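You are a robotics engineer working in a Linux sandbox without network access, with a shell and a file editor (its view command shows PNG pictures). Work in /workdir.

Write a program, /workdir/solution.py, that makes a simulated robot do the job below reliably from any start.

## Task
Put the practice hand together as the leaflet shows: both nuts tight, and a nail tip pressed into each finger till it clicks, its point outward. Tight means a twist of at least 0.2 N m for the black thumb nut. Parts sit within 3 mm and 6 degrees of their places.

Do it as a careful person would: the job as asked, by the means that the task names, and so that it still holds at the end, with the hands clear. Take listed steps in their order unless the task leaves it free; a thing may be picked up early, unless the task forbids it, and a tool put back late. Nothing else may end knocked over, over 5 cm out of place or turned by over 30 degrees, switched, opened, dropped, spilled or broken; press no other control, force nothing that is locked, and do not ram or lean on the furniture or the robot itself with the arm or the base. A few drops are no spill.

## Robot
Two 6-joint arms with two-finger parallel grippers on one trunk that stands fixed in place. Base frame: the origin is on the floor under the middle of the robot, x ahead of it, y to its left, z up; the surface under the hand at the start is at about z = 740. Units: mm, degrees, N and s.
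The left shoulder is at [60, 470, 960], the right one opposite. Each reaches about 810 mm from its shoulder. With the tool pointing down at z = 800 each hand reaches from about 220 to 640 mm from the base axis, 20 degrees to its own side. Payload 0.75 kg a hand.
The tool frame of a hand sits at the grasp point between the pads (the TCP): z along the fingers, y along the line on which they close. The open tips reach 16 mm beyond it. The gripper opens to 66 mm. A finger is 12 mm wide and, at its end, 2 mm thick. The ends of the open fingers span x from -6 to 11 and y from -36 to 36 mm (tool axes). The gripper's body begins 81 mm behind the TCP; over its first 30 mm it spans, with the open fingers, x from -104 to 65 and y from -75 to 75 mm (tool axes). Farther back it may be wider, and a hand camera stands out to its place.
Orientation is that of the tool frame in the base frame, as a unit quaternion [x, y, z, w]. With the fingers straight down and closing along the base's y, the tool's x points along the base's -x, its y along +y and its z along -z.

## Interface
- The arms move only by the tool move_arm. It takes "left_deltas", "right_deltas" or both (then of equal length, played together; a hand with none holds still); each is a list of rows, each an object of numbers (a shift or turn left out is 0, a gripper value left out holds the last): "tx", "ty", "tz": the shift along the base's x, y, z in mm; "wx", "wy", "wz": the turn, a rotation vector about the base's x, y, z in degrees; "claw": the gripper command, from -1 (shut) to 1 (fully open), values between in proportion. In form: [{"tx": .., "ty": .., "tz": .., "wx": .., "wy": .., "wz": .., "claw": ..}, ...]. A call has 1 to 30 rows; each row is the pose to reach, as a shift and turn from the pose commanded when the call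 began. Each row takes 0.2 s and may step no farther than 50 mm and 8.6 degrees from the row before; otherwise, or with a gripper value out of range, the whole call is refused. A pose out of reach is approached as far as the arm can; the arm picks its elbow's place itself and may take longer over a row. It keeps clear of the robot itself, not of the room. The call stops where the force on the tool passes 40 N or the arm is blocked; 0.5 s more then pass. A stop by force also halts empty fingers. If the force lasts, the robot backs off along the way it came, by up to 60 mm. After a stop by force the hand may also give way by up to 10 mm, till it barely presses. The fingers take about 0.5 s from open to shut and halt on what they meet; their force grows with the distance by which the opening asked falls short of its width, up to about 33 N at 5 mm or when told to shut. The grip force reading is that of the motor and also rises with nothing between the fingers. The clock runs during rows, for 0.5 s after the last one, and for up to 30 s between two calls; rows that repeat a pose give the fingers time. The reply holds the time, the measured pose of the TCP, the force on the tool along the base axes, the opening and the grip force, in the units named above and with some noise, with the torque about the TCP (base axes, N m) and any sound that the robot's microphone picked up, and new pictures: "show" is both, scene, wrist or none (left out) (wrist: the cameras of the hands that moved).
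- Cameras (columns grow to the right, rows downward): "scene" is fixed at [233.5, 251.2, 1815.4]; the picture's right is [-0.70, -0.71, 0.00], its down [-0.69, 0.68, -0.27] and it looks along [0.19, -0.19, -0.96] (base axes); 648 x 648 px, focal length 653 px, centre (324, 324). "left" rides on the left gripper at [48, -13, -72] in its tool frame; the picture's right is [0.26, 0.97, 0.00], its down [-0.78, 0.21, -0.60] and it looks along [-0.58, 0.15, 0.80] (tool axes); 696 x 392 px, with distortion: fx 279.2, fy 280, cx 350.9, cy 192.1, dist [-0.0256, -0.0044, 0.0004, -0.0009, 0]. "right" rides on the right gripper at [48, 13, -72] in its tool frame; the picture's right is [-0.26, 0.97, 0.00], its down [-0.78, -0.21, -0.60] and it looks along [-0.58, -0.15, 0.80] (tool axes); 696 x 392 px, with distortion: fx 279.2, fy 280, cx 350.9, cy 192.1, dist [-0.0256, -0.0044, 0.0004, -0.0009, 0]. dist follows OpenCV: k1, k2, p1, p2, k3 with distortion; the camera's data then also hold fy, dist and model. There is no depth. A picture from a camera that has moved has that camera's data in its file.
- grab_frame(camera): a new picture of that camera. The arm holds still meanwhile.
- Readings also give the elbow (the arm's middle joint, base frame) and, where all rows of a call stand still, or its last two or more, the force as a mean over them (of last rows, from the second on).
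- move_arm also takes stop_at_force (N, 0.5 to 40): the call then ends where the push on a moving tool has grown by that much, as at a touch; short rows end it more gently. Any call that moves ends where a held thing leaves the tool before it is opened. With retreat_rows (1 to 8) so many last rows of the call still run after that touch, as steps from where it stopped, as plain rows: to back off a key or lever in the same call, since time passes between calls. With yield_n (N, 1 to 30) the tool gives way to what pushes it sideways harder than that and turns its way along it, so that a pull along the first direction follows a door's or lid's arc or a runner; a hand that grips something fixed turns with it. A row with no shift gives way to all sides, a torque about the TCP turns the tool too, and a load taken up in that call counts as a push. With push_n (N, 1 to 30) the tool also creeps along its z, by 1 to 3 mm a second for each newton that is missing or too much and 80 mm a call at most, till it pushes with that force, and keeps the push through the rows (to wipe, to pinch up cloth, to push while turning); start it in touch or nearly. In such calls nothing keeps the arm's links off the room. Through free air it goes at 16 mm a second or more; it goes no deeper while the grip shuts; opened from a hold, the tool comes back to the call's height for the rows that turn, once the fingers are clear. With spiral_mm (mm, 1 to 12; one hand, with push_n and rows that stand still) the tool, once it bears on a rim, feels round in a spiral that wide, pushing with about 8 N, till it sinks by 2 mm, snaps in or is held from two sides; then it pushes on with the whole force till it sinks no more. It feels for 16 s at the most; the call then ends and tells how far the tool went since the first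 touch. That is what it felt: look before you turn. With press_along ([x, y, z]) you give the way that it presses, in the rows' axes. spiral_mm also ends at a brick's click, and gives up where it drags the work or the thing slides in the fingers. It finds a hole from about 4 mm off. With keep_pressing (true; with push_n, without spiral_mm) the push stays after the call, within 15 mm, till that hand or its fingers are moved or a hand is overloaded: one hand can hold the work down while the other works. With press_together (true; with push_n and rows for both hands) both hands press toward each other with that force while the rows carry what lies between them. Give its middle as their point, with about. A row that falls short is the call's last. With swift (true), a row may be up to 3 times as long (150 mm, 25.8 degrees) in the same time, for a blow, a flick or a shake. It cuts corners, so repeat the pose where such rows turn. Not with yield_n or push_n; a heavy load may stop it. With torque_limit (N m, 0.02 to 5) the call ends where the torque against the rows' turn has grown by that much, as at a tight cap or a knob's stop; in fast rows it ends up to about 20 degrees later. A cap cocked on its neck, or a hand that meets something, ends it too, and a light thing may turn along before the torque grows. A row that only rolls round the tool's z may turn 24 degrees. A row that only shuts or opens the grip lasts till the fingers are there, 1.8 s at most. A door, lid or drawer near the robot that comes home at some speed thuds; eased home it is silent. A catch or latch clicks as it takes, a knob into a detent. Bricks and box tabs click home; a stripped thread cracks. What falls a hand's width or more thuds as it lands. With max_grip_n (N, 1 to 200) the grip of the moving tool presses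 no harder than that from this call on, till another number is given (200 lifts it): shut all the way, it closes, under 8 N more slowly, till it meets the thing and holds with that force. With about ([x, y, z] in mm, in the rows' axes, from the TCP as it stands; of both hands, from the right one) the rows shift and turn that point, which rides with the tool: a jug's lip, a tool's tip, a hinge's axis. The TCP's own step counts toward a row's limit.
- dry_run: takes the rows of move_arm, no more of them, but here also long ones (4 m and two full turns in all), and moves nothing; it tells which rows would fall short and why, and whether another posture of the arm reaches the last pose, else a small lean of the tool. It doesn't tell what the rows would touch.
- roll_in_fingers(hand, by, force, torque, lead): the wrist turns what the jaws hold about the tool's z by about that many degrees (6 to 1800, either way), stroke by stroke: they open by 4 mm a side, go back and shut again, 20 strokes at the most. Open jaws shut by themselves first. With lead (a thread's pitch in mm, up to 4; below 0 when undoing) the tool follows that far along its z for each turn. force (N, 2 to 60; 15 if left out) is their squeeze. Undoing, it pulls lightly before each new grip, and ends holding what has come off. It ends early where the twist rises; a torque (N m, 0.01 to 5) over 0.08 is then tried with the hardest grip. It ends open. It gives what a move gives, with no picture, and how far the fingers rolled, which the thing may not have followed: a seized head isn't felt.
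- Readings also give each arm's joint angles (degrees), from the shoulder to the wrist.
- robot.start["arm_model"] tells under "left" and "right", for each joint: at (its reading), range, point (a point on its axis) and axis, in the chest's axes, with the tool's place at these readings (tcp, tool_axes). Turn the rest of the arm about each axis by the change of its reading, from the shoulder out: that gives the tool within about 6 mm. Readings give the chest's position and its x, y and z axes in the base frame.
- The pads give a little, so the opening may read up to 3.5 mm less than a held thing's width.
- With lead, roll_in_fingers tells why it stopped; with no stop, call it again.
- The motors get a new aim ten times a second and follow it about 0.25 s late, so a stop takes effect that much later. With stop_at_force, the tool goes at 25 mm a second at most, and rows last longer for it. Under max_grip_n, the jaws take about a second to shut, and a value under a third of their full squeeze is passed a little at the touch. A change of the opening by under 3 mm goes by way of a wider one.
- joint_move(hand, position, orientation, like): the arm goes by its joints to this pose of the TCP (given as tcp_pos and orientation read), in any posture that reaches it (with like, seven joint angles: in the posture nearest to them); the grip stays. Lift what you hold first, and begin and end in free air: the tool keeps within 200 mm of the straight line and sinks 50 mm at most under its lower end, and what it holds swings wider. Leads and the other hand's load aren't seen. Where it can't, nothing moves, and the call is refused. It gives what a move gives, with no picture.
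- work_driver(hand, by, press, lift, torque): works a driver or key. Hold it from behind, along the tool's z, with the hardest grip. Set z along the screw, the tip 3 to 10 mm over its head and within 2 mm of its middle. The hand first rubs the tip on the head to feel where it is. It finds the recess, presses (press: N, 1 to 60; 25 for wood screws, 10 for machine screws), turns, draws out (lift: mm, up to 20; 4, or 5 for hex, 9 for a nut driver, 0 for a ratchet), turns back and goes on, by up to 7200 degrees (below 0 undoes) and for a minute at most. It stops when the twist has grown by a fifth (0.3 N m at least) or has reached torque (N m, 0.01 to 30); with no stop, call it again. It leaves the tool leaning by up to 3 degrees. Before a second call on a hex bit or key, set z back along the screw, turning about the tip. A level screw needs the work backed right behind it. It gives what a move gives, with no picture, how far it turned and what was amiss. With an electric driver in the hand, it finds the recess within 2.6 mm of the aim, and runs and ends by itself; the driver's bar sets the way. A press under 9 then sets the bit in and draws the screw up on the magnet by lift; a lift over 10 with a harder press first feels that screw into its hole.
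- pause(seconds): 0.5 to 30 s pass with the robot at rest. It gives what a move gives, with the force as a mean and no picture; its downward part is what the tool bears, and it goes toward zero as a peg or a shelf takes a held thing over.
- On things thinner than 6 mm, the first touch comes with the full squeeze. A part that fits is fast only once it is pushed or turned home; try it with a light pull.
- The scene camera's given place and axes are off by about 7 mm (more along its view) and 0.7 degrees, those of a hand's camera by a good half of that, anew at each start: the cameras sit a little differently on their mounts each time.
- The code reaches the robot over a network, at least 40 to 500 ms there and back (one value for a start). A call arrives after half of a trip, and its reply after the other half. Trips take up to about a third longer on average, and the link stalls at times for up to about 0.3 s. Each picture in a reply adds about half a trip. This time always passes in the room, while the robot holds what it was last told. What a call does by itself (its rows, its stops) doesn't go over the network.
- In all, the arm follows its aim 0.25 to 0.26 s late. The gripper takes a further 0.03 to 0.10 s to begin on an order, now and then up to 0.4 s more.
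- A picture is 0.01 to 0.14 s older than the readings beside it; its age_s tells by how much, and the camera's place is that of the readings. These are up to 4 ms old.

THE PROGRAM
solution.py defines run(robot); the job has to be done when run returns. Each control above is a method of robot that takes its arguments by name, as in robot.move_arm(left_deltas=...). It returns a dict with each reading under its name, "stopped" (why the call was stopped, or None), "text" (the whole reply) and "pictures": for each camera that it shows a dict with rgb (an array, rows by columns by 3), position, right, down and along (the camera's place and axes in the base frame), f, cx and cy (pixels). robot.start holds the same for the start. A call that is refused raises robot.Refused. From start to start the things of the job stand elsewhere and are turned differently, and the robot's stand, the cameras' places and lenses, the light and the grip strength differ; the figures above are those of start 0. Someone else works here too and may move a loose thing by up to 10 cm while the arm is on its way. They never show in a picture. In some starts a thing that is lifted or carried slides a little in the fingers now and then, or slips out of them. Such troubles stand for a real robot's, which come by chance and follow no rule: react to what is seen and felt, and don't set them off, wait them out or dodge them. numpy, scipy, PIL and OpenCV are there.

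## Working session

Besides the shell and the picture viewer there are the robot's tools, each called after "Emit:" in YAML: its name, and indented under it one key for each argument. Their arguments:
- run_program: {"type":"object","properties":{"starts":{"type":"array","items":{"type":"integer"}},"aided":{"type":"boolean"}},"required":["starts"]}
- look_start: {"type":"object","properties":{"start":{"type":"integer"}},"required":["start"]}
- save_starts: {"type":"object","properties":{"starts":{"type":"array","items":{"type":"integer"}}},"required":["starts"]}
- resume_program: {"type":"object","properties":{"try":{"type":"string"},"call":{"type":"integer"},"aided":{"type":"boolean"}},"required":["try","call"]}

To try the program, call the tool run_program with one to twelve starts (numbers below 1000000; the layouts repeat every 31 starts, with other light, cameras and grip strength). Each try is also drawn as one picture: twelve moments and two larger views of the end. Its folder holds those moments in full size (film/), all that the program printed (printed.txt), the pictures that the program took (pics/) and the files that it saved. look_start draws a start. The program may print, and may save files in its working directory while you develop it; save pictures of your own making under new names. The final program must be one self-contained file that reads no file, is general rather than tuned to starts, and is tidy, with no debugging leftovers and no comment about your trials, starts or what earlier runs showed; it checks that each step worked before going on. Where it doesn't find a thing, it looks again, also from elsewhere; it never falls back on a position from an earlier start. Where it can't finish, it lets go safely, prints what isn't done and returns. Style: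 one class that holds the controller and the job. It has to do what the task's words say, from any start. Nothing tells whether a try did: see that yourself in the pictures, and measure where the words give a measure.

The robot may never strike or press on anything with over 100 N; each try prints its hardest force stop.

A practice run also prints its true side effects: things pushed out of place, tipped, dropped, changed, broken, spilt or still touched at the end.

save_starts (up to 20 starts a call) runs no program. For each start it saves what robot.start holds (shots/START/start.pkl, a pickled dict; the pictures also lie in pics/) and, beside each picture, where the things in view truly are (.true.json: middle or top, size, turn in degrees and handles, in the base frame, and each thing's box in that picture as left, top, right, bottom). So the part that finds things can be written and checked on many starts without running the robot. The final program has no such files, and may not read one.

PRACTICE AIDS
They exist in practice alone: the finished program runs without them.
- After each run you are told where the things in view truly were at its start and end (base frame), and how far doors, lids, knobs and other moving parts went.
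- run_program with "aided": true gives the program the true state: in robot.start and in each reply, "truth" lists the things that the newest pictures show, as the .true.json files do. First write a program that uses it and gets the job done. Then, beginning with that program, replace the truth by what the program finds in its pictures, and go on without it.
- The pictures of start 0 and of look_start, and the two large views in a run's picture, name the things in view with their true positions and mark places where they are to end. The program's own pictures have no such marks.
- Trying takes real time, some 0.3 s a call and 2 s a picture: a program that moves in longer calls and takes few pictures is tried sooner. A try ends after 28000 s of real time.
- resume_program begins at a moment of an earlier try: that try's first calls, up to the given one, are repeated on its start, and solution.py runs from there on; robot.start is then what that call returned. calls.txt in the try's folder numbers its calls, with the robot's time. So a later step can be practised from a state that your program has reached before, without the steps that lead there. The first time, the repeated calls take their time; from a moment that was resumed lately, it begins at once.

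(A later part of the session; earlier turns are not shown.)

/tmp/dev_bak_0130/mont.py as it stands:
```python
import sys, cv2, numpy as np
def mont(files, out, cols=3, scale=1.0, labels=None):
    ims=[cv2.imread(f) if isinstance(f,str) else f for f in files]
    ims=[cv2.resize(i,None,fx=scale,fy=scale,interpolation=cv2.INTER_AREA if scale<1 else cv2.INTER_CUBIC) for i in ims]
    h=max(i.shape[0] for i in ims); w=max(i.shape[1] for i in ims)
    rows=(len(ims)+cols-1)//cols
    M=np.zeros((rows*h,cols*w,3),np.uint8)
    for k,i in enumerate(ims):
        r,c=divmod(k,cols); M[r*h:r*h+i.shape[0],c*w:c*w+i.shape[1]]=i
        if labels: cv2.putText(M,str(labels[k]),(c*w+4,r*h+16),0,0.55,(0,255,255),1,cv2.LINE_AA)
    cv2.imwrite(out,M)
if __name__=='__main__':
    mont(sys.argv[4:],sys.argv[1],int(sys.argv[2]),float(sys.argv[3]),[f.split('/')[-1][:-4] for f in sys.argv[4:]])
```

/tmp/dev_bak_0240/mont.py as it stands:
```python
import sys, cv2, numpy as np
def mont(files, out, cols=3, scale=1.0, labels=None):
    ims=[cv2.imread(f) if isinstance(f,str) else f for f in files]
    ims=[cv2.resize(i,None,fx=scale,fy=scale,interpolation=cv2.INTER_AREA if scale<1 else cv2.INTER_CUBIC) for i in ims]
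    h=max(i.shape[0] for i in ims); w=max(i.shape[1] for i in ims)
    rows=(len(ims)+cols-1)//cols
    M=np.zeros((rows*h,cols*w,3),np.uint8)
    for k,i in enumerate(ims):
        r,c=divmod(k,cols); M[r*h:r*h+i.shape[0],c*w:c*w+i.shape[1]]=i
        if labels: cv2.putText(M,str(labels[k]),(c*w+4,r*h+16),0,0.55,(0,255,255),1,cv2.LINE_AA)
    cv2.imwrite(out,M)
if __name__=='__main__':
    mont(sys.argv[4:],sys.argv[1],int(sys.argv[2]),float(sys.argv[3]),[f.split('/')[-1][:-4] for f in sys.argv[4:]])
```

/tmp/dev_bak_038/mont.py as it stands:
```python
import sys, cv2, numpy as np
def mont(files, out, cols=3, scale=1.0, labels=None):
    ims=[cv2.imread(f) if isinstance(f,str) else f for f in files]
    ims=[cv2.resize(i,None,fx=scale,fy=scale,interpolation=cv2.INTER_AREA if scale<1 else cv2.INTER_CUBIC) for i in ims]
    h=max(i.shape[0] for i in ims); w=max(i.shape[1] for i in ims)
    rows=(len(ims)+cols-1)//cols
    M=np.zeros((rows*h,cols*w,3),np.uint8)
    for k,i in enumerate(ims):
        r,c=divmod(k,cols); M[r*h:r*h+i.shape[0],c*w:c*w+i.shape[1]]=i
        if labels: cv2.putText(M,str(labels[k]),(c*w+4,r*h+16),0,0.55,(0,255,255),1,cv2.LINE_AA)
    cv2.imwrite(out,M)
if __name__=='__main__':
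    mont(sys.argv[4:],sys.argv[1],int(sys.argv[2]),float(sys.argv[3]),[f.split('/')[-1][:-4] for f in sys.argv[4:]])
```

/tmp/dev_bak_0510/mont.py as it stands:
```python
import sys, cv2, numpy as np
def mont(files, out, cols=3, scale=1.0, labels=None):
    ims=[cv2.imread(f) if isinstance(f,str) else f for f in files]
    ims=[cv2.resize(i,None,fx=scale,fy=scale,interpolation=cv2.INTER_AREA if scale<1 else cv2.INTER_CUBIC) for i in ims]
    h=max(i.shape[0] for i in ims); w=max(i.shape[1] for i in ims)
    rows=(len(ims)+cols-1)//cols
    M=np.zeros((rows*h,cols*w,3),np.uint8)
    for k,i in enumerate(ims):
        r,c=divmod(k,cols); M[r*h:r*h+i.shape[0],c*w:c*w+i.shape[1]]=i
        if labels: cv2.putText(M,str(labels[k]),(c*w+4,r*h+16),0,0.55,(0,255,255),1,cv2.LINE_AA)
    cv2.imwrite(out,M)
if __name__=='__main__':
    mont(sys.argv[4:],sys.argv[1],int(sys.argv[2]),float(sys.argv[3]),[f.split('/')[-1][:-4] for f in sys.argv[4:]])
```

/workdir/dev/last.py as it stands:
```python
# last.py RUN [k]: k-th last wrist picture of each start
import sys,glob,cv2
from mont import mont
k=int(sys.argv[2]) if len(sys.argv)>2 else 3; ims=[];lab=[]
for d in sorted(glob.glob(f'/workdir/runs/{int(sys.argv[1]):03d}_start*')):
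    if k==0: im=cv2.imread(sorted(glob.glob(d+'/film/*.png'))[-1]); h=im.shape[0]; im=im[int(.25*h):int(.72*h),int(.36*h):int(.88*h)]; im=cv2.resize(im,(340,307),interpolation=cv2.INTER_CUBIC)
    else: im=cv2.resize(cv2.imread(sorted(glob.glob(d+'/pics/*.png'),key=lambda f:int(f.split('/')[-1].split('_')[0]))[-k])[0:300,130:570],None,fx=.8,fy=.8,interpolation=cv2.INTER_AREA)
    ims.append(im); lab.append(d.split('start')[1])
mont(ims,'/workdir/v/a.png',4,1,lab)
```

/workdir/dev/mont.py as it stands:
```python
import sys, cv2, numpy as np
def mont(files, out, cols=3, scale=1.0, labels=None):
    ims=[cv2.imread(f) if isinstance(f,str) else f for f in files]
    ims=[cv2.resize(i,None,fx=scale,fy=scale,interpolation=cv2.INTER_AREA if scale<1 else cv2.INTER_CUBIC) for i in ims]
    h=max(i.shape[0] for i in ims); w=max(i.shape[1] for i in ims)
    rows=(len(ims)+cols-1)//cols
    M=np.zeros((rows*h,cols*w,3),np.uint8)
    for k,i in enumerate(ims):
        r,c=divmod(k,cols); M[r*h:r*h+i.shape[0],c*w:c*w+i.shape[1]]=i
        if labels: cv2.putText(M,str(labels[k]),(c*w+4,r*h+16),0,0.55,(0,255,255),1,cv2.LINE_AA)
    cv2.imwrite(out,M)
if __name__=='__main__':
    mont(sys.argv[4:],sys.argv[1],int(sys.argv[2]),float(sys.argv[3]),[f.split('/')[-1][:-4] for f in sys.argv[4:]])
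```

```bash
cd /workdir/dev; python3 last.py 39 3; cat ../runs/039_start378/calls.txt | head -150 | cut -c1-170
```

```text
1 1.0 s joint_move
2 4.9 s move_arm
3 5.9 s joint_move
4 10.3 s move_arm
5 10.6 s grab_frame
6 12.8 s move_arm
7 13.7 s move_arm
8 16.1 s move_arm
9 17.1 s move_arm
10 19.7 s move_arm
11 20.6 s move_arm
12 24.7 s move_arm
13 25.7 s move_arm
14 29.1 s move_arm
15 30.1 s move_arm
16 33.0 s move_arm
17 34.0 s move_arm
18 36.0 s move_arm
19 37.0 s move_arm
20 40.1 s move_arm
21 41.1 s move_arm
22 43.7 s move_arm
23 44.7 s move_arm
24 47.5 s move_arm
25 48.4 s move_arm
26 55.5 s move_arm
27 57.2 s move_arm
28 58.2 s move_arm
29 60.8 s move_arm
30 61.8 s move_arm
31 68.8 s move_arm
32 70.6 s move_arm
33 71.6 s move_arm
34 74.2 s move_arm
35 75.2 s move_arm
36 77.8 s move_arm
37 78.7 s move_arm
38 82.8 s move_arm
39 83.7 s move_arm
40 87.1 s move_arm
41 88.1 s move_arm
42 91.1 s move_arm
43 92.1 s move_arm
44 94.3 s move_arm
45 95.3 s move_arm
46 98.3 s move_arm
47 99.2 s move_arm
48 101.8 s move_arm
49 102.8 s move_arm
50 105.6 s move_arm
51 106.6 s move_arm
52 109.0 s move_arm
53 110.0 s move_arm
54 112.5 s move_arm
55 113.5 s move_arm
56 148.8 s move_arm
57 154.4 s move_arm
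58 155.4 s move_arm
59 157.0 s move_arm
60 158.6 s move_arm
61 159.7 s move_arm
62 160.9 s move_arm
63 162.1 s move_arm
64 163.3 s move_arm
65 169.5 s move_arm
66 171.0 s move_arm
67 172.0 s move_arm
68 173.2 s move_arm
69 175.3 s move_arm
70 176.5 s move_arm
71 178.6 s move_arm
72 179.6 s move_arm
73 184.6 s move_arm
74 185.6 s move_arm
75 187.1 s move_arm
76 188.7 s move_arm
77 189.9 s move_arm
78 191.0 s move_arm
79 192.6 s move_arm
80 194.6 s move_arm
81 197.0 s move_arm
82 198.0 s move_arm
83 200.1 s move_arm
84 201.1 s move_arm
85 202.3 s move_arm
86 204.5 s move_arm
87 205.6 s move_arm
88 206.6 s move_arm
89 211.2 s move_arm
90 212.1 s move_arm
91 213.7 s move_arm
92 215.5 s move_arm
93 216.6 s move_arm
94 217.8 s move_arm
95 219.0 s move_arm
96 222.9 s move_arm
97 224.4 s move_arm
98 225.4 s move_arm
99 226.6 s move_arm
100 228.8 s move_arm
101 229.9 s move_arm
102 231.9 s move_arm
103 232.9 s move_arm
104 240.3 s move_arm
105 245.3 s move_arm
106 246.3 s move_arm
107 247.8 s move_arm
108 249.4 s move_arm
109 250.6 s move_arm
110 251.8 s move_arm
111 252.9 s move_arm
112 254.1 s move_arm
113 256.1 s move_arm
114 260.8 s move_arm
115 261.7 s move_arm
116 264.1 s move_arm
117 265.1 s move_arm
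118 266.3 s move_arm
119 268.4 s move_arm
120 269.6 s move_arm
121 270.6 s move_arm
122 276.9 s move_arm
123 277.8 s move_arm
124 279.0 s move_arm
125 280.6 s move_arm
126 284.2 s move_arm
127 285.2 s move_arm
128 291.2 s move_arm
129 292.1 s move_arm
130 294.3 s move_arm
131 295.3 s move_arm
132 304.3 s move_arm
133 309.8 s move_arm
134 310.7 s move_arm
135 311.9 s move_arm
136 313.5 s move_arm
137 317.1 s move_arm
138 318.0 s move_arm
139 320.2 s move_arm
140 321.2 s move_arm
141 327.2 s move_arm
142 328.2 s move_arm
143 336.8 s move_arm
144 342.2 s move_arm
145 343.2 s move_arm
146 344.4 s move_arm
147 346.0 s move_arm
148 349.6 s move_arm
149 350.5 s move_arm
150 356.5 s move_arm
```

View /workdir/v/a.png

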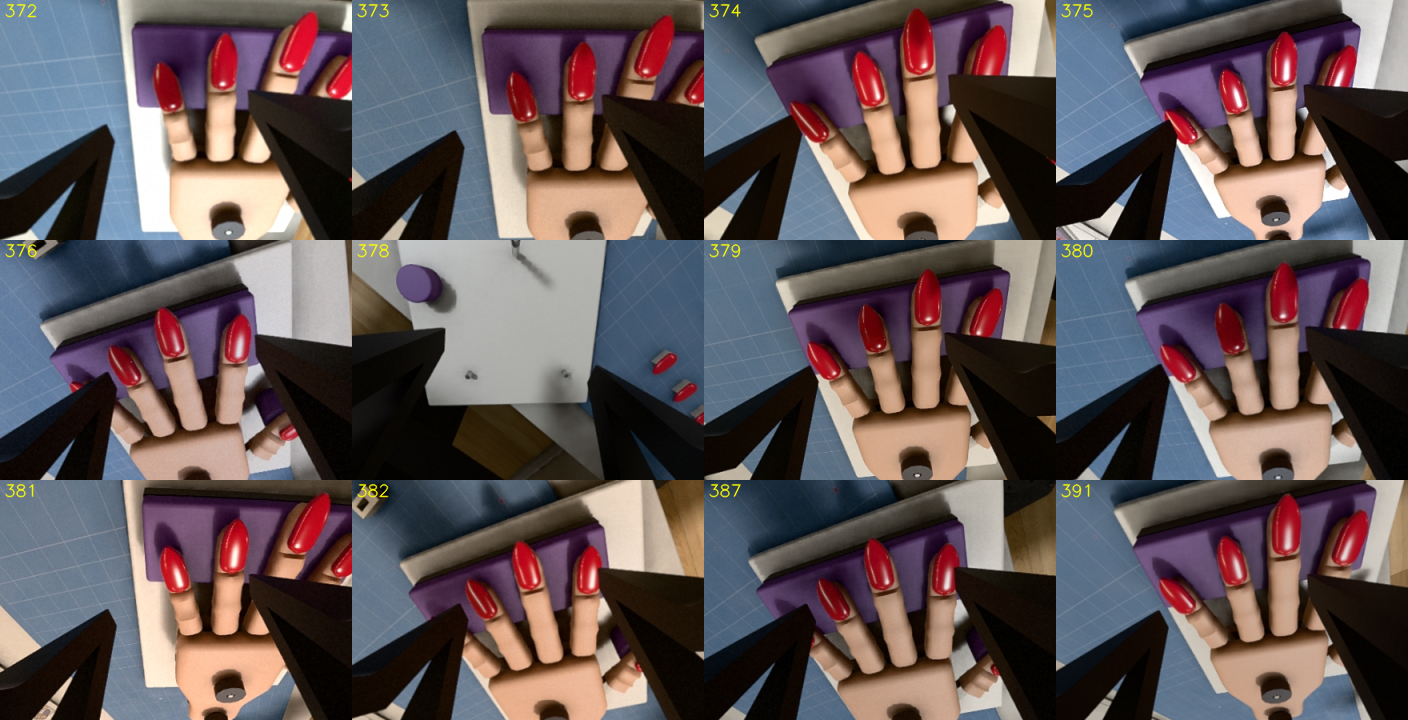

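```bash
cd /workdir/runs/039_start378; ls pics | grep png | tr '\n' ' '; cd /workdir/dev; grep -n "def grasp" -A75 p8_skills.py
```

```text
000_left.png 000_right.png 000_scene.png 006_scene.png 008_left.png 011_left.png 013_left.png 016_left.png 018_left.png 021_left.png 024_left.png 026_left.png 029_left.png 032_left.png 036_left.png 039_left.png 043_right.png 046_right.png 048_right.png 051_right.png 053_right.png 056_right.png 059_right.png 061_right.png 064_right.png 066_right.png 069_right.png 071_right.png 075_left.png 092_left.png 094_left.png 103_left.png 110_left.png 113_left.png 127_left.png 131_right.png 141_right.png 148_right.png 150_right.png 155_right.png 157_right.png 159_right.png 163_left.png 167_left.png 169_left.png 172_left.png 176_right.png 180_right.png 182_right.png 184_right.png 188_left.png 194_left.png 196_left.png 198_left.png 202_right.png 206_right.png 208_right.png 211_right.png 214_left.png 219_left.png 221_left.png 223_left.png 227_right.png 231_right.png 233_right.png 235_right.png 239_left.png 243_left.png 245_left.png 247_left.png 251_right.png 255_right.png 258_right.png 260_right.png 263_left.png 267_left.png 270_left.png 272_left.png 275_right.png 280_right.png 282_right.png 284_right.png 287_left.png 292_left.png 294_left.png 296_left.png 299_right.png 16:    def grasp(self, move):
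17-        """Shuts the jaws on a thing. Returns False if it lies so differently that the plan has to be renewed."""
18-        arm, thing = move.arm, move.thing
19-        planned = thing.pose @ move.grip
20-        self.travel(arm, self.poised(move), WIDE_OPEN)
21-        if (self.track(self.look(arm), thing, (2, 2, 0.5, 1, 1, 2)) or 0) < 0.6:
22-            self.ghosts.append(thing.pose[:3, 3])
23-            self.lose(thing, 'is not where it was')
24-        goal = thing.pose @ move.grip
25-        if norm(twist_between(planned, goal)) > 8:
26-            return False
27-        self.glide(arm, self.short_of(arm, goal, 20), opening=self.room_for_jaws(goal, move))
28-        miss = self.approach(arm, goal, tolerance=0.7 if thing.kind == 'nail' else 1.2)
29-        if norm(miss) > 4:
30-            raise RuntimeError(f'the jaws did not get round the {thing.kind}')
31-        if thing.kind == 'nail' and (move.turn is None or tilt_of(thing.pose) > 8):
32-            self.hold(arm, opening=0, max_grip_n=GENTLE_GRIP)
33-        if thing.kind != 'nail' or move.turn is not None:
34-            self.hold(arm, opening=0, max_grip_n=FIRM_GRIP)
35-        self.say('   closed', arm.width, self.reply[arm.name + '_grip_force'], twist_between(arm.tool, goal))  #D
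36-        least = move.width - (1.65 if thing.kind == 'nail' and move.turn is not None else 6)
37-        if not max(least, 0.6) < arm.width < move.width + 4:
38-            if thing.kind == 'nail' and not thing.step:
39-                self.forget(thing)
40-            raise RuntimeError(f'the {thing.kind} is not properly in the jaws')
41-        return True
42-
43-    def lift(self, move):
44-        arm, thing = move.arm, move.thing
45-        arm.held, thing.local, thing.width = thing, inverse(arm.tool) @ thing.pose, arm.width
46-        thing.local[1, 3] -= carry(thing.local @ move.grip, TIP)[1]
47-        height = arm.tool[2, 3]
48-        self.glide(arm, shifted(arm.tool, UP * 20), 4)
49-        if arm.tool[2, 3] < height + 9:
50-            self.release(move)
51-            self.lose(thing, 'does not come up')
52-
53-    def release(self, move):
54-        arm = move.arm
55-        self.press(arm, 0 * UP, 1)
56-        arm.held = None
57-        self.hold(arm, opening=self.room_for_jaws(arm.tool, move))
58-        self.glide(arm, arm.tool @ pose([0, 0, -32]), 5)
59-        self.hold(arm, opening=WIDE_OPEN)
60-
61-    def way_down(self, move):
62-        """Tool poses that put the held part's lowest point on the ground, and from there undo its swing in the jaws."""
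63-        goal, points = move.goal @ move.landing, move.thing.form.points
64-        swing = turn_vector((move.thing.local @ move.landing)[:3, :3])[1]
65-        stages = [carry(goal @ pose(TIP, ry(-angle)) @ pose(-TIP) @ move.thing.local, points)
66-                  for angle in np.linspace(0, swing, int(abs(swing) / 3) + 1)]
67-        foot, ground = stages[0][:, 2].argmin(), ground_under(self.slabs(), move.goal[None, :3, 3])[0]
68-        return [shifted(goal, [*(stages[-1] - stage)[foot, :2], ground - stage[:, 2].min()]) for stage in stages]
69-
70-    def touch_down(self, move):
71-        arm = move.arm
72-        self.travel(arm, self.short_of(arm, self.way_down(move)[0], 15 + 40 * (move.thing.kind == 'dome')))
73-        self.track_held(self.look(arm), arm)
74-        way = self.way_down(move)
75-        with suppress(RuntimeError):
76-            self.glide(arm, way[0], 3)
77-            if len(way) > 1:
78-                forced = move.thing.kind == 'nail' or len(way) > 15
79-                self.follow(arm, way, push=1.5 * forced, weight=3 * forced)
80-        if len(way) > 9: self.look(arm); self.say('NOTE  vault', len(way) * 3, (twist_between(way[-1], arm.tool)[:3] @ move.goal[:3, :3] @ ry(-20)).round(1), arm.width, arm.force, [t['tilt'] for t in self.reply.get('truth') or [] if 'nail' in t['name']])  #D
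81-
82-    def set_down(self, move):
83-        thing, ground = move.thing, ground_under(self.slabs(), move.goal[None, :3, 3])[0]
84-        self.touch_down(move)
85-        self.release(move)
86-        upright = flat(*move.goal[:2, 3], ground, yaw_of(move.goal)) @ resting(thing.kind)
87-        thing.pose = upright if tilt_of(move.goal) < 70 else move.goal
88-        if thing.kind == 'nail':
89-            self.forget(thing)
90-        elif (self.track(self.look(move.arm), thing, (2, 2, 0.5, 0.5, 0.5, 3)) or 0) < 0.68:
91-            self.lose(thing, 'does not lie as it was put down')
```

```bash
cd /workdir/dev; grep -n "def track" -A45 p6_control.py; grep -n "def drag" -A75 p8_skills.py
```

```text
433:    def track(self, view, thing, drift=(0.5, 0.5, 0.3, 0.1, 0.1, 0.3), guesses=()):
434-        """Updates a thing's pose from a picture. Returns how well it matches, or None if it is out of view."""
435-        others = self.bodies(thing) + [(MAT, self.mat)]
436-        result = fit([view], thing.form, thing.pose, thing.spread + loose(*drift), others, (6, 3, 2))
437-        if result.count < 25:
438-            return None
439-        if result.score < 0.75:
440-            ways = [(thing.pose, thing.spread + loose(5, 5, *drift[2:5], 8))]
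441-            ways += [(guess, loose(3, 3, 3, 4, 4, 4)) for guess in guesses]
442-            enough = max(25, 0.8 * result.score * result.count)
443-            result = max([result] + [fit([view], thing.form, *way, others, (20, 10, 5, 2.5)) for way in ways],
444-                         key=lambda one: one.score * (one.count >= enough) + 0.1 * (one is result))
445-        # Much of a nut's rim is lost in its own shadow.
446-        result.score += 0.1 * (thing.kind == 'nut')
447-        self.say('   track', thing.kind, round(result.score, 2), result.count, twist_between(thing.pose, result.pose), np.sqrt(np.diag(result.spread)))  #D
448-        if result.score > 0.5:
449-            if thing.kind in ROUND:
450-                result.pose = result.pose @ flat(0, 0, 0, yaw_of(inverse(result.pose) @ thing.pose))
451-            if thing is self.rest or thing.kind == 'palm' and thing.step:
452-                self.shift_rest(result.pose @ inverse(thing.pose))
453-            thing.pose, thing.spread = result.pose, result.spread
454-        return result.score
455-
456:    def track_held(self, view, arm):
457-        """Updates how the held part sits in the jaws, in which it may also have swung."""
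458-        thing, tips = arm.held, arm.tool @ pose(TIP)
459-        restate = lever(thing.pose[:3, 3] - tips[:3, 3]) @ both(arm.tool)
460-        thing.spread = restate @ loose(0.7, 0.3, 0.5, 1.5, 2, 1.5) @ restate.T
461-        swings = [tips @ pose(axes=ry(angle)) @ inverse(tips) @ thing.pose for angle in range(-75, 76, 10)]
462-        score = self.track(view, thing, (0.1,) * 6, swings)
463-        thing.local = inverse(arm.tool) @ thing.pose
464-        return score
309:    def drag(self, pull):
310-        """Pulls the rest along a series of poses by one of its handles."""
311-        rest, grips = self.rest, grips_for('rest')
312-        rows = np.nonzero(norm(grips.tools[:, :3, :3] @ TIP + grips.tools[:, :3, 3] - pull.handle, axis=1) < 1)[0]
313-        move = self.easiest_grip(rest, pull.way, grips.tools[rows], grips.costs[rows], grips.widths[rows[0]], ())
314-        arm = move.arm
315-        self.say('MOVE rest', round(move.cost, 1), arm.name, pull.handle, len(pull.way) - 1, self.where(pull.way[-1]))  #D
316-        if move.cost >= OUT_OF_REACH:
317-            raise RuntimeError('the rest cannot be pulled nearer')
318-        if not self.grasp(move):
319-            return
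320-        grip = inverse(rest.pose) @ arm.tool
321-        tools = rest.pose @ inverse(pull.way[0]) @ pull.way @ grip
322-        way = [tool for pair in zip(tools, tools[1:]) for tool in steps_along(straight(*pair), 6)]
323-        self.follow(arm, way, DRAG_FORCE)
324-        heading = unit((tools[-1] - tools[-2])[:3, 3])
325-        behind = heading * np.clip((tools[-1] - arm.tool)[:3, 3] @ heading, 0, 15)
326-        self.play(arm, [shifted(self.aim_of(arm), behind * share) for share in (0.4, 0.8, 1, 1)])
327-        rest.pose = flat(*(arm.tool @ inverse(grip))[:2, 3], MAT_TOP, yaw_of(arm.tool @ inverse(grip)))
328-        self.pulls += 1
329-        self.release(move)
330-        self.glide(arm, arm.tool @ pose([0, 0, -45]))
331-        view, pivot = self.look(arm), carry(rest.pose, pull.handle)
332-        best = max((fit([view], rest.form, pose(pivot, rz(angle)) @ shifted(rest.pose, -pivot),
333-                        loose(6, 6, 0.3, 0.1, 0.1, 5), self.bodies(rest) + [(MAT, self.mat)], (20, 10, 5, 2.5))
334-                    for angle in (0, -8, 8, -16, 16)), key=lambda one: one.score)
335-        self.say('  dragged', round(best.score, 2), twist_between(pull.way[-1], best.pose)[[0, 1, 5]])  #D
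336-        rest.pose, rest.spread = best.pose, best.spread
337-        if best.score < 0.7:
338-            self.lose(rest, 'did not follow the pull')
339-
340-    def wound_back(self, arm, step, inset=0.0):
341-        """The tool round a nut, rolled back as far as it goes, with the nut `inset` mm along the jaws."""
342-        tool = pose(self.seat_of(step)[:3, 3]) @ SCREWING
343-        return tool @ flat(0, 0, 0, -STROKE - read_joints(arm.shoulder, arm.errors, tool)[5]) @ pose([-inset, 0, 0])
344-
345-    def twist(self, arm):
346-        """The torque against the tool's clockwise roll."""
347-        return -arm.read[:3, 2] @ self.reply[arm.name + '_moment']
348-
349-    def tighten(self, step):
350-        """Screws a nut down in strokes, then twists it as hard as the jaws can. Returns True if it is tight."""
351-        arm = min(self.arms, key=lambda one: strain(one, self.wound_back(one, step)))
352-        nut, seated, torque, friction = step.part, False, 0, []
353-        self.travel(arm, self.short_of(arm, self.wound_back(arm, step), 25), WIDE_OPEN)
354-        if (self.track(self.look(arm), self.rest, (1, 1, 0.4, 0.1, 0.1, 0.4)) or 1) < 0.45:
355-            self.lose(self.rest, 'is not where it was')
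356-        self.hold(arm, opening=42)
357-        for _ in range(13):
358-            goal = self.wound_back(arm, step, TIP[0] if seated else 0.5)
359-            miss = carry(goal, TIP) - carry(arm.tool, TIP)
360-            if seated or norm(miss[:2]) > 2.5 or abs(miss[2]) > 4:
361-                self.glide(arm, self.short_of(arm, goal, 14))
362-                self.approach(arm, goal)
363-            self.press(arm, 0 * UP, 1)
364-            self.hold(arm, opening=0, max_grip_n=FIRM_GRIP)
365-            if arm.width < 20:
366-                raise RuntimeError(f'the jaws missed the {step.name}')
367-            if seated:
368-                twists = [0]
369-                while len(twists) < 8 and arm.width > 21 and max(twists) < 2 * TIGHT_TORQUE:
370-                    self.roll(arm, 10, 4)
371-                    twists.append(self.twist(arm) - np.median(friction))
372-                torque = max(torque, *twists)
373-                self.say('TIGHT', np.round(twists, 2), np.median(friction).round(2), arm.width, self.reply[arm.name + '_grip_force'])  #D
374-                seated = max(twists) > 0.7 * TIGHT_TORQUE
375-            else:
376-                self.roll(arm, 2 * STROKE, 10.5, torque_limit=TIGHT_TORQUE)
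377-                seated = bool(self.reply['stopped']) or self.twist(arm) > TIGHT_TORQUE
378-                self.say('  stroke', miss, arm.joints[5].round(), self.reply[arm.name + '_moment'], arm.width, seated)  #D
379-            if torque > 1.5 * TIGHT_TORQUE:
380-                break
381-            if arm.width < 15:
382-                raise RuntimeError(f'the jaws slid off the {step.name}')
383-            self.hold(arm, opening=38)
384-            self.roll(arm, -STROKE - arm.joints[5], 23)
```

```bash
cd /workdir/runs/039_start378/pics; python3 - <<EOF
import cv2,numpy as np
names=['127_left','131_right','141_right','148_right','150_right','155_right','157_right','159_right','163_left','167_left','169_left','172_left']
ims=[]
for n in names:
    im=cv2.imread(n+'.png'); im=cv2.resize(im,(522,294)); cv2.putText(im,n,(4,16),0,0.55,(0,255,255),1); ims.append(im)
cv2.imwrite('/workdir/v/a.png',np.vstack([np.hstack(ims[i:i+3]) for i in range(0,12,3)]))
EOF
cd /workdir/dev; grep -n "def plan_drag" -B2 -A70 p7_choose.py; grep -n "def fetch_rest" -A30 p8_skills.py
```

```text
51-                       local[..., 0, 3] + MAT_SIZE[0] / 2 - 35, TABLE_BACK - 25 - back], axis=0)
52-
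53:    def plan_drag(self, leniency):
54-        """The next pull of the rest toward a place within reach, or None if it is near enough."""
55-        here, places = self.rest.pose, self.mat @ REST_PLACES
56-        places = places[self.leeway(places) > 3]
57-        costs = self.awkwardness(places) + pull_effort(here, places) / 2
58-        target = places[costs.argmin()]
59-        self.say('DRAG', self.where(here)[[0, 1, 3]].round(), self.awkwardness(here).round(1), self.where(target)[[0, 1, 3]].round(), self.awkwardness(target).round(1))  #D
60-        if self.awkwardness(here) < costs.min() + leniency and self.leeway(here) > -12:
61-            return None
62-        pulls = PULLS.reshape(-1, *PULLS.shape[2:])
63-        firsts = here @ pulls
64-        seconds = firsts[:, :, None, None] @ pulls[:, ::2]
65-        least = min(self.leeway(here), 0) - 0.1
66-        handles = np.repeat([[*place, 1] for place, _ in HANDLES], PULLS.shape[1], axis=0)[:, None, :, None]
67-        barred = []
68-        for legs in (firsts, seconds):
69-            stretch = [norm((legs @ handles)[..., :2, 0] - arm.shoulder[:2], axis=-1) for arm in self.arms]
70-            too_far = np.maximum.accumulate(stretch, axis=-1).min(axis=0) > 690 - 25 * min(self.mishaps, 3)
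71-            barred.append(too_far | (np.minimum.accumulate(self.leeway(legs), axis=-1) < least))
72-        lengths = np.arange(pulls.shape[1])
73-        costs = 3 * pull_effort(seconds, target) + OUT_OF_REACH * barred[1] + (lengths / 12 + 0.4 * (lengths > 0))[::2]
74-        costs += (OUT_OF_REACH * (barred[0] | (lengths == 0)) + lengths / 12)[..., None, None]
75-        shortlist = np.argsort(costs, axis=None)[:600]
76-        first, length, second, more = (index[:, None] for index in np.unravel_index(shortlist, costs.shape))
77-        ways = np.hstack([firsts[first, np.minimum(lengths, length)],
78-                          seconds[first, length, second, np.minimum(lengths[:seconds.shape[3]], more)]])
79-        things = [thing for thing in self.things if thing.kind not in ('rest', 'nail') and not thing.step]
80-        gaps = np.array([plate_gaps(ways, carry(thing.pose, footprint(thing.form))) for thing in things])
81-        hits = gaps < np.minimum(gaps[..., :1] - 1, 14) + (gaps[..., :1] < 1)
82-        best = (costs.flat[shortlist] + hits.any(axis=2).sum(axis=0)).argmin()
83-        way = ways[best, :length[best, 0] + 1]
84-        return Record(way=way, handle=handles[first[best, 0], 0, :3, 0], swept=ways[best, ::2],
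85-                      in_the_way=[thing for thing, hit in zip(things, hits) if hit[best, :len(way)].any()])
86-
87-    def crowding(self, tool, width, ignored):
88-        """What it costs to have the jaws round a part here, for want of room."""
89-        room = self.clearance(tool, min(width + 5, WIDE_OPEN), None, ignored)
90-        return OUT_OF_REACH if room < -self.mishaps / 4 else max(3 - room, 0) / 6
91-
92-    def easiest_grip(self, thing, way, tools, costs, width, ignored):
93-        """The arm and the grip that best follow a thing through a series of poses."""
94-        costs = costs + np.array([strain(arm, way[:, None] @ tools).max(axis=0) for arm in self.arms])
95-        costs += self.dice.random(costs.shape) * self.mishaps / 2 + [[0.4 * arm.parked] for arm in self.arms]
96-        cost, hand, row = min((costs[hand, row] + self.crowding(way[0] @ tools[row], width, ignored), hand, row)
97-                              for hand, row in zip(*np.divmod(np.argsort(costs, axis=None)[:25], len(tools))))
98-        return Record(cost=cost, arm=self.arms[hand], thing=thing, grip=tools[row], width=width, ignored=ignored,
99-                      turn=None)
100-
101-    def plan(self, thing, step=None, kept_clear=(), cant=RIGHTING_CANT):
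102-        """The first move of the easiest way for a part to its seat, or without a step to any free spot.
103-
104-        Where no single grip will do, the part is put down and gripped anew, twice at most. A toppled part is righted
105-        first, and if that can't be done where it lies, it is moved to where it can.
106-        """
107-        grips, attitude, turns = grips_for(thing.kind), resting(thing.kind), turns_of(thing.kind)
108-        if is_toppled(thing):
109-            step, (grips, attitude) = None, righting(thing.kind, thing.pose, cant)
110-        spots, spot_costs = self.free_spots(thing, kept_clear)
111-        spots, spot_costs = spots @ attitude, spot_costs + 10 * bool(step and step.kind == 'nail')
112-        if not cant:
113-            later = spots[:, None] @ righting(thing.kind, thing.pose, RIGHTING_CANT)[0].tools
114-            spot_costs += np.min([strain(arm, later) for arm in self.arms], axis=(0, 2), initial=10)
115-            spot_costs += self.dice.random(len(spots))
116-        seats = self.seat_of(step) @ turns if step else turns[:0]
117-        frames = np.concatenate([[thing.pose], seats, spots])
118-        at_seat, at_spot = slice(1, 1 + len(seats)), slice(1 + len(seats), None)
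119-        tools = frames[None] @ grips.landings[:, None]
120-        tools[:, 0] = thing.pose @ grips.tools
121-        raised = tools.copy()
122-        raised[..., 2, 3] += 25
123-        raised[:, at_seat, 2, 3] += step.entry - 15 if step else 0
422:    def fetch_rest(self):
423-        """One move toward having the rest where the arms reach all of it. Returns True once it is there."""
424-        self.spares('rest')
425-        for kind in FORMS:
426-            self.search(kind)
427-        pull = self.plan_drag(1.5 + self.pulls / 3)
428-        if pull and pull.in_the_way:
429-            self.carry_out(self.plan(pull.in_the_way[0], None, [(self.rest.form, frame) for frame in pull.swept]))
430-        elif pull:
431-            self.drag(pull)
432-        return not pull
433-
434-    def fit_part(self, step):
435-        """One move toward having a step's part on its seat. Returns True once it is there."""
436-        if step.part:
437-            return True
438-        self.spares('rest')
439-        spares = self.spares(step.kind)
440-        for thing in spares:
441-            if self.sits(thing, step) and (step.kind != 'nail' or self.clicked or self.push_home(thing, step)):
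442-                step.part, thing.step = thing, step
443-                return True
444-        # What lies on top of the work is taken first.
445-        moves = [self.plan(thing, step) for thing in spares]
446-        self.carry_out(min(moves, key=lambda move: move.cost - move.thing.pose[2, 3] / 10), step)
447-        return False
448-
449-    def recover(self):
450-        """Puts down what is held, and gets the jaws clear."""
451-        for arm in self.arms:
452-            if arm.held:
```

View /workdir/v/a.png

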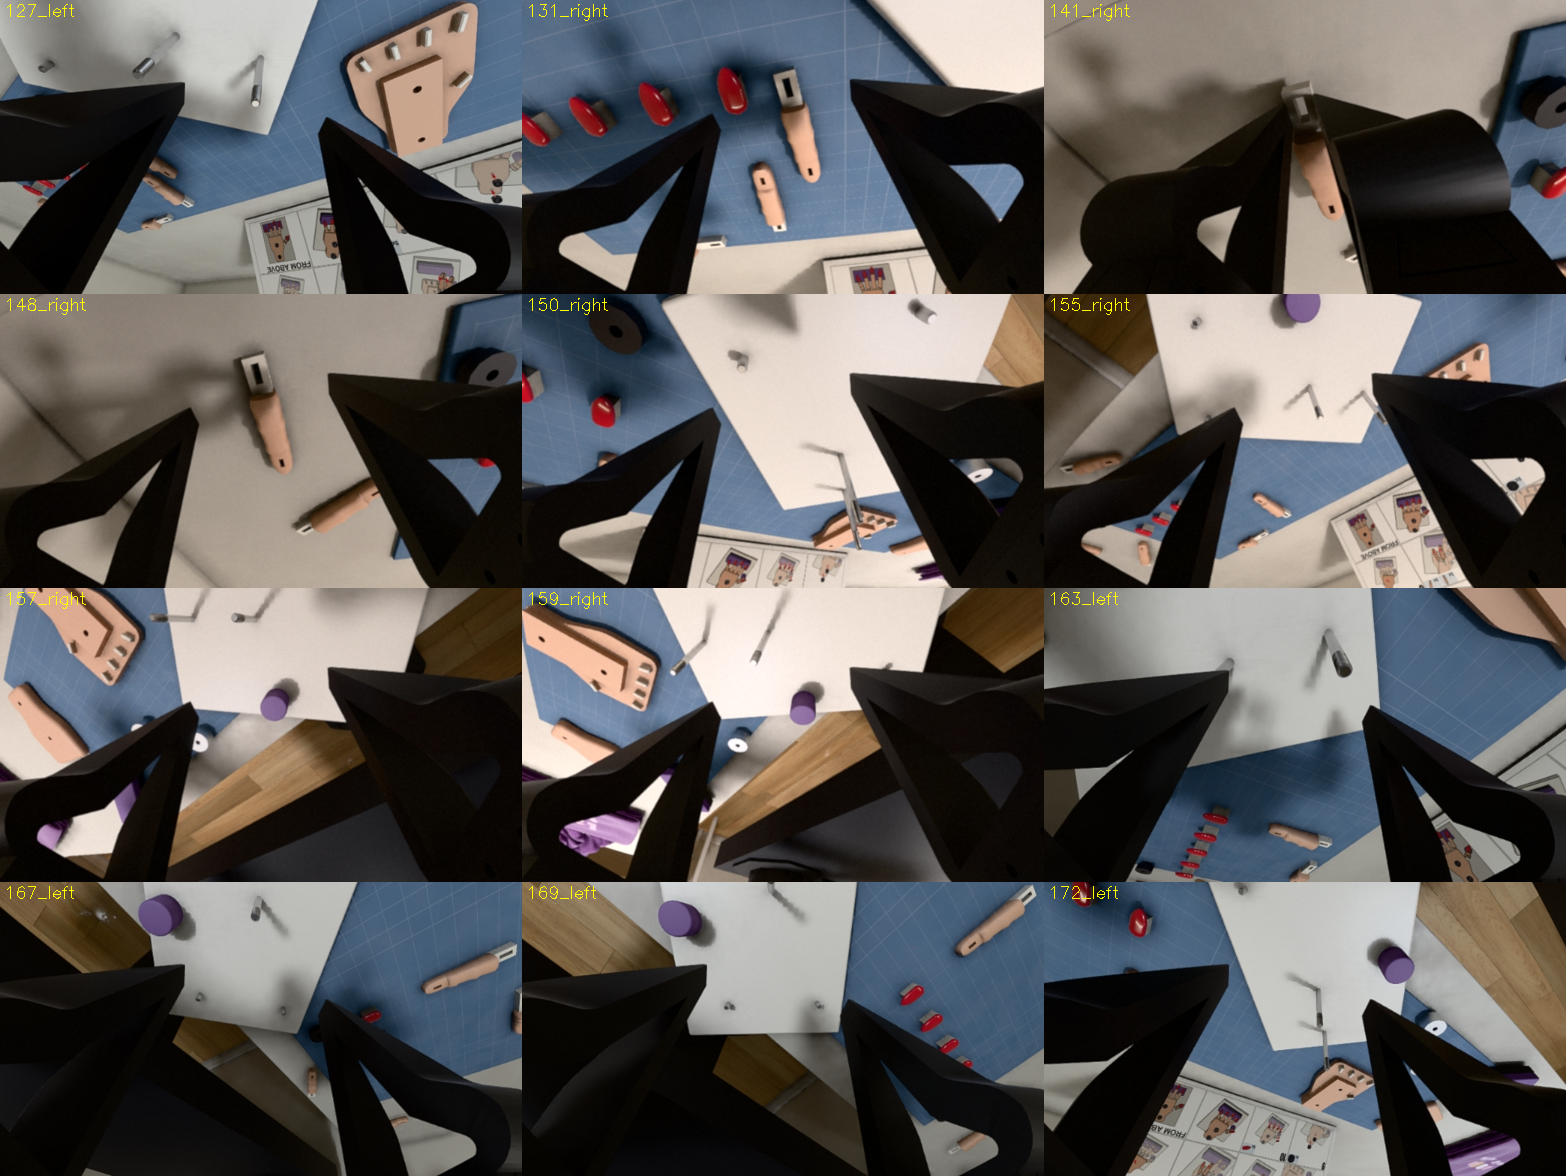

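```bash
cd /workdir/dev; cat e15.py; cat mk.sh; cat final.sh; cat tr.sh; sed -n 449,540p p8_skills.py
```

```text
def run(robot): guarded(robot,lambda b:b.assemble())
#!/bin/bash
cd /workdir; cat dev/p[0-9]*.py dev/dbg.py "$@" > solution.py; python3 -m py_compile solution.py; date
#!/bin/bash
cd /workdir; { cat dev/p[0-9]*.py | grep -v '#D$'; printf '\n\ndef run(robot):\n    HandBuilder(robot).assemble()\n'; } > solution.py
python3 -m py_compile solution.py; awk 'length>120{print "long", FNR}' solution.py; grep -n "self.say\|self.where\|#D" solution.py; wc -l solution.py; md5sum solution.py; date
#!/bin/bash
# tr.sh RUN START FROM TO [grep -v pattern]
awk -v a=$3 -v b=$4 '{n=substr($1,2)+0; if(n>=a&&n<=b)print}' /workdir/runs/$(printf %03d $1)_start$2/trace.txt | sed -E 's/^(.* track [^]]*\]) \[.*/\1/; s/^\[([0-9]+) [0-9]+\]/\1/' | grep -Ev "${5:-XXXX}" | cut -c1-${W:-150}
    def recover(self):
        """Puts down what is held, and gets the jaws clear."""
        for arm in self.arms:
            if arm.held:
                self.move.goal = self.nearest_spot(self.move)
                self.set_down(self.move)
            elif not arm.parked:
                self.hold(arm, opening=min(arm.width + 8, WIDE_OPEN))
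                self.glide(arm, arm.tool @ pose([0, 0, -30 * (arm.tool[2, 3] < MAT_TOP + 120)]))
        if self.move:
            if any(failed.thing is self.move.thing for failed in self.failures) and not self.move.thing.step:
                self.forget(self.move.thing)
            self.failures.append(self.move)
        self.move = None

    def persist(self, action, *arguments):
        """Repeats an action till it returns True, and recovers from what goes wrong on the way."""
        self.mishaps, self.ghosts, self.failures = 0, [], []
        troubled = any(arm.held for arm in self.arms)
        for self.rounds in range(40):
            try:
                if troubled:
                    self.recover()
                troubled = False
                if self.mishaps > 12:
                    break
                if action(*arguments):
                    return True
            except Exception as trouble:
                self.say('TROUBLE', trouble, *[__import__('traceback').format_exc()[-400:]] * (type(trouble) is not RuntimeError))  #D
                print(f'Setback at {self.reply["time_s"]:.0f} s: {trouble}')
                if isinstance(trouble, self.robot.Refused):
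                    self.forget_aims()
                self.mishaps, troubled = self.mishaps + 1, True
        return False

    def assemble(self):
        jobs = [('find the mat', self.get_bearings), ('bring the rest within reach', self.fetch_rest)]
        for step in self.steps:
            jobs.append((f'fit the {step.name}', self.fit_part, step))
            if step.kind == 'nut':
                jobs.append((f'tighten the {step.name}', self.tighten, step))
        jobs += [(f'true up the {step.base.name}', self.true_up, step) for step in self.steps if step.kind == 'nail']
        del jobs[:getattr(self, 'done', 0)]  #D
        while jobs and self.persist(*jobs[0][1:]):
            self.done = getattr(self, 'done', 0) + 1  #D
            del jobs[0]
        self.persist(self.stand_clear)
        print(f'Not done: {", ".join(job[0] for job in jobs)}.' if jobs else 'The practice hand is put together.')

    def stand_clear(self):
        for arm in sorted(self.arms, key=lambda one: -SIDE[one.name] * one.tool[1, 3]):
            if not arm.parked:
                self.park(arm)
        return True
```

```bash
cd /workdir/dev; sed -n 215,432p p6_control.py
```

```text
            across = carry(inverse(self.mat) @ tool, GRIPPER_HULL)[:, 1].min()
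            return shifted(tool, self.mat[:3, 1] * max(15 - TABLE_SIDE - across, 0))

        return way if self.mat is None else at

    def park(self, arm):
        self.swing(arm, pose([300, 440 * SIDE[arm.name], 960], DOWN))
        arm.parked = True

    # ------------------------------------------------------------ seeing

    def bodies(self, *ignored):
        things = [(thing.form, thing.pose) for thing in self.things if not any(thing is other for other in ignored)]
        return things + [(HOLDER, self.mat @ place) for place in HOLDER_PLACES]

    def look(self, arm):
        self.hold(arm, show='wrist')
        view = make_view(self.reply['pictures'][arm.name], arm.maps, arm.gains)
        view.joints, view.opening = arm.joints, arm.width
        place_view(view, arm)
        return view

    def viewpoint(self, arm, point, distance, heading, lean):
        """A tool pose from which the clear part of the picture shows a point, with about this lean of the sight."""
        sight = unit(arm.mount[:3, :3] @ [0, -0.38, 1])
        sideways = unit(np.cross(point - arm.shoulder, UP))
        for slant in range(0, 60, 8):
            for change in (0, -45, 45, -90, 90, 180):
                axes = turn(sideways * slant) @ tool_axes(heading + change, lean - 12)
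                tool = pose(point - axes @ (sight * distance + arm.mount[:3, 3]), axes)
                if strain(arm, tool) < 1 and self.clearance(tool, WIDE_OPEN) > 24:
                    return tool
        return None

    def look_at(self, arm, point, distance, heading, opening=WIDE_OPEN, lean=0):
        tool = self.viewpoint(arm, point, distance, heading, lean)
        if tool is not None:
            self.travel(arm, tool, None if arm.held else opening)
        return self.look(arm)

    def survey(self, arm):
        """Pictures of the arm's half of the table."""
        side = SIDE[arm.name]
        return [self.look_at(arm, carry(self.mat, [x, side * y, 0]), distance, side * heading, opening)
                for x, y, distance, heading, opening in SURVEY]

    def get_bearings(self):
        """Finds the mat, calibrates both arms on it and finds all the things."""
        self.stand_clear()
        for picture in (self.robot.grab_frame(camera='scene'), self.robot.start):
            scene = picture['pictures']['scene']
            if self.mat is None:
                self.mat = find_mat(make_view(scene, lens_maps(scene), white_balance(scene['rgb'])))
        if self.mat is None:
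            raise RuntimeError('the work mat is not to be seen')
        views = []
        for arm in self.arms:
            own = self.survey(arm)
            gains = white_balance(np.vstack([view.rgb[:130] for view in own]))
            arm.gains *= gains
            for view in own:
                view.rgb *= gains
            for span in (30, 12, 5):
                calibrate(arm, own, None, span)
            for span in (70, 40, 20, 10, 6, 4):
                calibrate(arm, own, self.mat, span, with_grid=span < 7)
            arm.errors[BASE][:3] -= miscount(own, self.mat)
            for span in (4, 2.5):
                agreement = calibrate(arm, own, self.mat, span, with_grid=True)
            self.say('calibrated', arm.name, round(agreement, 2), arm.errors)  #D
            if agreement < 0.8:
                raise RuntimeError(f'the {arm.name} camera could not be lined up with the mat')
            views += own
        self.identify(views)
        return True

    def slabs(self):
        """The flat tops on which a part may come to lie, from the lowest up."""
        slabs = [(self.mat, MAT_SIZE)]
        if not self.lacking('rest'):
            slabs.append((self.rest.pose @ pose(UP * PLATE_TOP), PLATE_SIZE))
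            slabs += [(thing.pose @ pose(thing.form.middle + thing.form.half * UP), 2 * thing.form.half[:2])
                      for thing in self.riders()]
        return sorted(slabs, key=lambda slab: slab[0][2, 3])

    def riders(self):
        return [thing for thing in self.things if thing.step]

    def lacking(self, kind):
        wanted = max(1, sum(step.kind == kind for step in self.steps))
        return wanted - sum(thing.kind == kind for thing in self.things)

    def identify(self, views):
        """Adds the things that aren't known yet and show in the pictures, the large and the plain cases first."""
        found = []
        if self.lost and self.lacking(self.lost.kind):
            spread = loose(1, 1, 1, 2, 2, 2) if self.lost.kind == 'nail' else loose(4, 4, 3, 3, 3, 4)
            found = [self.match(views, self.lost.kind, [(self.lost.pose, spread)])]
            self.admit(found, 1 if self.lost.kind == 'nail' else 0.75)
        if self.lacking('rest'):
            maps = colour_maps(views, self.slabs(), min(16 + 3 * len(self.riders()), 35))
            self.admit(self.matches(views, maps, 'rest', rx(0)), 0.6)
        maps = colour_maps(views, self.slabs(), 14)
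        for thing in self.riders():
            for tint, points in thing.form.pieces:
                maps[tint] = np.minimum(maps[tint], vacancy(self.mat, [carry(thing.pose, points)]))
        for kinds in (('palm', 'dome', 'bolster'), FINGERS, ('riser', 'nut', 'nail')):
            found += [one for kind in filter(self.lacking, kinds) for one in self.matches(views, maps, kind, rx(0))]
            self.admit([one for one in found if one.kind in kinds], 0.8 if kinds is FINGERS else 0.68)
        for kind in filter(self.lacking, FORMS):
            for side in SIDES[kind][1:]:
                found += self.matches(views, maps, kind, side)
        self.admit(found, 0.72)
        found += [self.rummage(views, match) for match in self.doubtful(found)[:4]]
        self.admit(found, 0.64)
        self.hunches = [match.pose[:3, 3] for match in self.doubtful(found)]

    def is_free(self, kind, frame):
        """Whether a thing could be here without sharing its room with a known one."""
        form = FORMS[kind]
        raised = carry(frame, form.points)[:, 2].min() > MAT_TOP + PLATE_TOP - 3
        others = self.bodies(*(self.riders() if kind == 'rest' else [self.rest] * int(raised)))
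        return all(gap((form, frame), (other, place), 0) > (-6.5 if raised or other is HOLDER else -4) and
                   (other is not form or norm(carry(frame, form.middle) - carry(place, form.middle)) > 10)
                   for other, place in others)

    def guise(self, kind):
        """What a kind of thing looks like by now: the rest has the seated parts on it."""
        if kind != 'rest' or not self.riders():
            return FORMS[kind]
        return shape(*[(tint, carry(inverse(self.rest.pose) @ thing.pose, points))
                       for thing in [self.rest] + self.riders() for tint, points in thing.form.pieces])

    def match(self, views, kind, ways):
        """The best fit of a kind of thing from any of several (pose, spread) beginnings."""
        form, others = self.guise(kind), self.bodies(*self.riders() * (kind == 'rest')) + [(MAT, self.mat)]
        chosen, spans = best_views(views, form, ways[0][0], 3), (16, 7, 3.5, 2.5)[kind != 'rest':]
        # A toppled part is only believed from close up.
        doubt = 0.6 if len(views) > 3 else 1 if kind == 'nail' else 0.92

        def judged(*arguments):
            match = Record(kind=kind, form=FORMS[kind], step=None, **vars(fit(chosen, form, *arguments)))
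            match.score *= min(1, match.count / 60) * (doubt if is_toppled(match) else 1)
            if kind == 'nut' and abs(match.pose[2, 2]) > 0.9:
                match.score *= 1 if hub_shows(chosen, match.pose) == is_on_back(match.pose) else 0.8
            return match

        best = max((judged(*way, others, spans) for way in ways), key=lambda one: one.score)
        if 0.45 < best.score < 0.85 and 20 < form.radius < 100:
            leaning = judged(best.pose, loose(3, 3, 3, 15, 8, 3), others, (5, 4, 3, 2.5))
            best = leaning if leaning.score > best.score + 0.1 else best
        best.agree = colour_agreement(chosen, form, best.pose, others)  #D
        best.score *= min(1, colour_agreement(chosen, form, best.pose, others) / 0.55)
        best.score -= 0.03 * sum(norm(best.pose[:3, 3] - ghost) < 10 for ghost in self.ghosts)
        return best

    def matches(self, views, maps, kind, side):
        """Fits of a kind of thing at the places where the colour maps suggest it."""
        taken = [carry(frame, points) for other, frame in self.bodies(*self.riders()) for _, points in other.pieces
                 if kind != 'nail' and np.ptp(points[:, 0]) < PLATE_SIZE[0] - 1]
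        vacant, found = vacancy(self.mat, taken + [carry(self.mat, LEAFLET_FOOT)]), []
        count = self.lacking(kind) + 5 + 4 * (kind in ROUND)
        for place in likely_places(maps, vacant, self.mat, self.guise(kind), side, count):
            ways = [(shifted(frame, UP * rise), spread) for attitude, rise in lookalikes(kind, side)
                    for frame, spread in lying_poses(FORMS[kind], self.slabs(), place @ attitude)]
            ways += [(self.mat @ holder, loose(1, 1, 0.5, 0.3, 0.3, 2)) for holder in HOLDER_PLACES
                     if kind == 'nail' and norm((self.mat @ holder - place)[:2, 3]) < 10]
            ways = [way for way in ways if self.is_free(kind, way[0])]
            if ways:
                found.append(self.match(views, kind, ways))
        return found

    def rummage(self, views, match):
        """Improves a doubtful fit by beginning anew from odd poses round it."""
        for scale in np.linspace(1.6, 0.6, 20):
            middle = pose(match.form.middle)
            guess = twisted(match.pose @ middle, self.dice.normal(size=6) * scale * [3, 3, 5, 10, 10, 8])
            trial = self.match(views, match.kind, [(guess @ inverse(middle), loose(6, 6, 6, 12, 12, 12))])
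            # A small outline is easily matched by chance.
            trial.score -= 0.18 * (trial.form.radius < 20)
            points = carry(trial.pose, trial.form.points)
            sunk = (points[:, 2] < ground_under([(self.mat, MAT_SIZE - 20)], points) - 2).any()
            if trial.score > match.score and not sunk and self.is_free(trial.kind, trial.pose):
                match = trial
        return match

    def doubtful(self, matches):
        """The fits that may still be things that are lacking, the best first."""
        return [match for match in sorted(matches, key=lambda match: -match.score)
                if match.score > 0 and self.lacking(match.kind) and self.is_free(match.kind, match.pose)]

    def admit(self, matches, least):
        for match in self.doubtful(matches):
            if match.score > least and self.doubtful([match]):
                self.things.append(match)
                if match.kind == 'rest':
                    if self.rest:
                        self.shift_rest(match.pose @ inverse(self.rest.pose))
                    self.rest = match
                self.say('found', match.kind, round(match.score, 2), self.where(match.pose), round(match.agree, 2))  #D

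    def shift_rest(self, motion):
        """Moves the rest along with the seated parts."""
        for thing in [self.rest] + self.riders():
            thing.pose = motion @ thing.pose

    def forget(self, thing):
        """Has a thing looked for anew."""
        self.things = [other for other in self.things if other is not thing]
        if thing.step:
            thing.step.part = thing.step = None
        self.lost = thing
        self.hunches = [np.r_[thing.pose[:2, 3], ground_under(self.slabs(), thing.pose[None, :3, 3])]]

    def lose(self, thing, how):
        self.forget(thing)
        raise RuntimeError(f'the {thing.kind} {how}')
```

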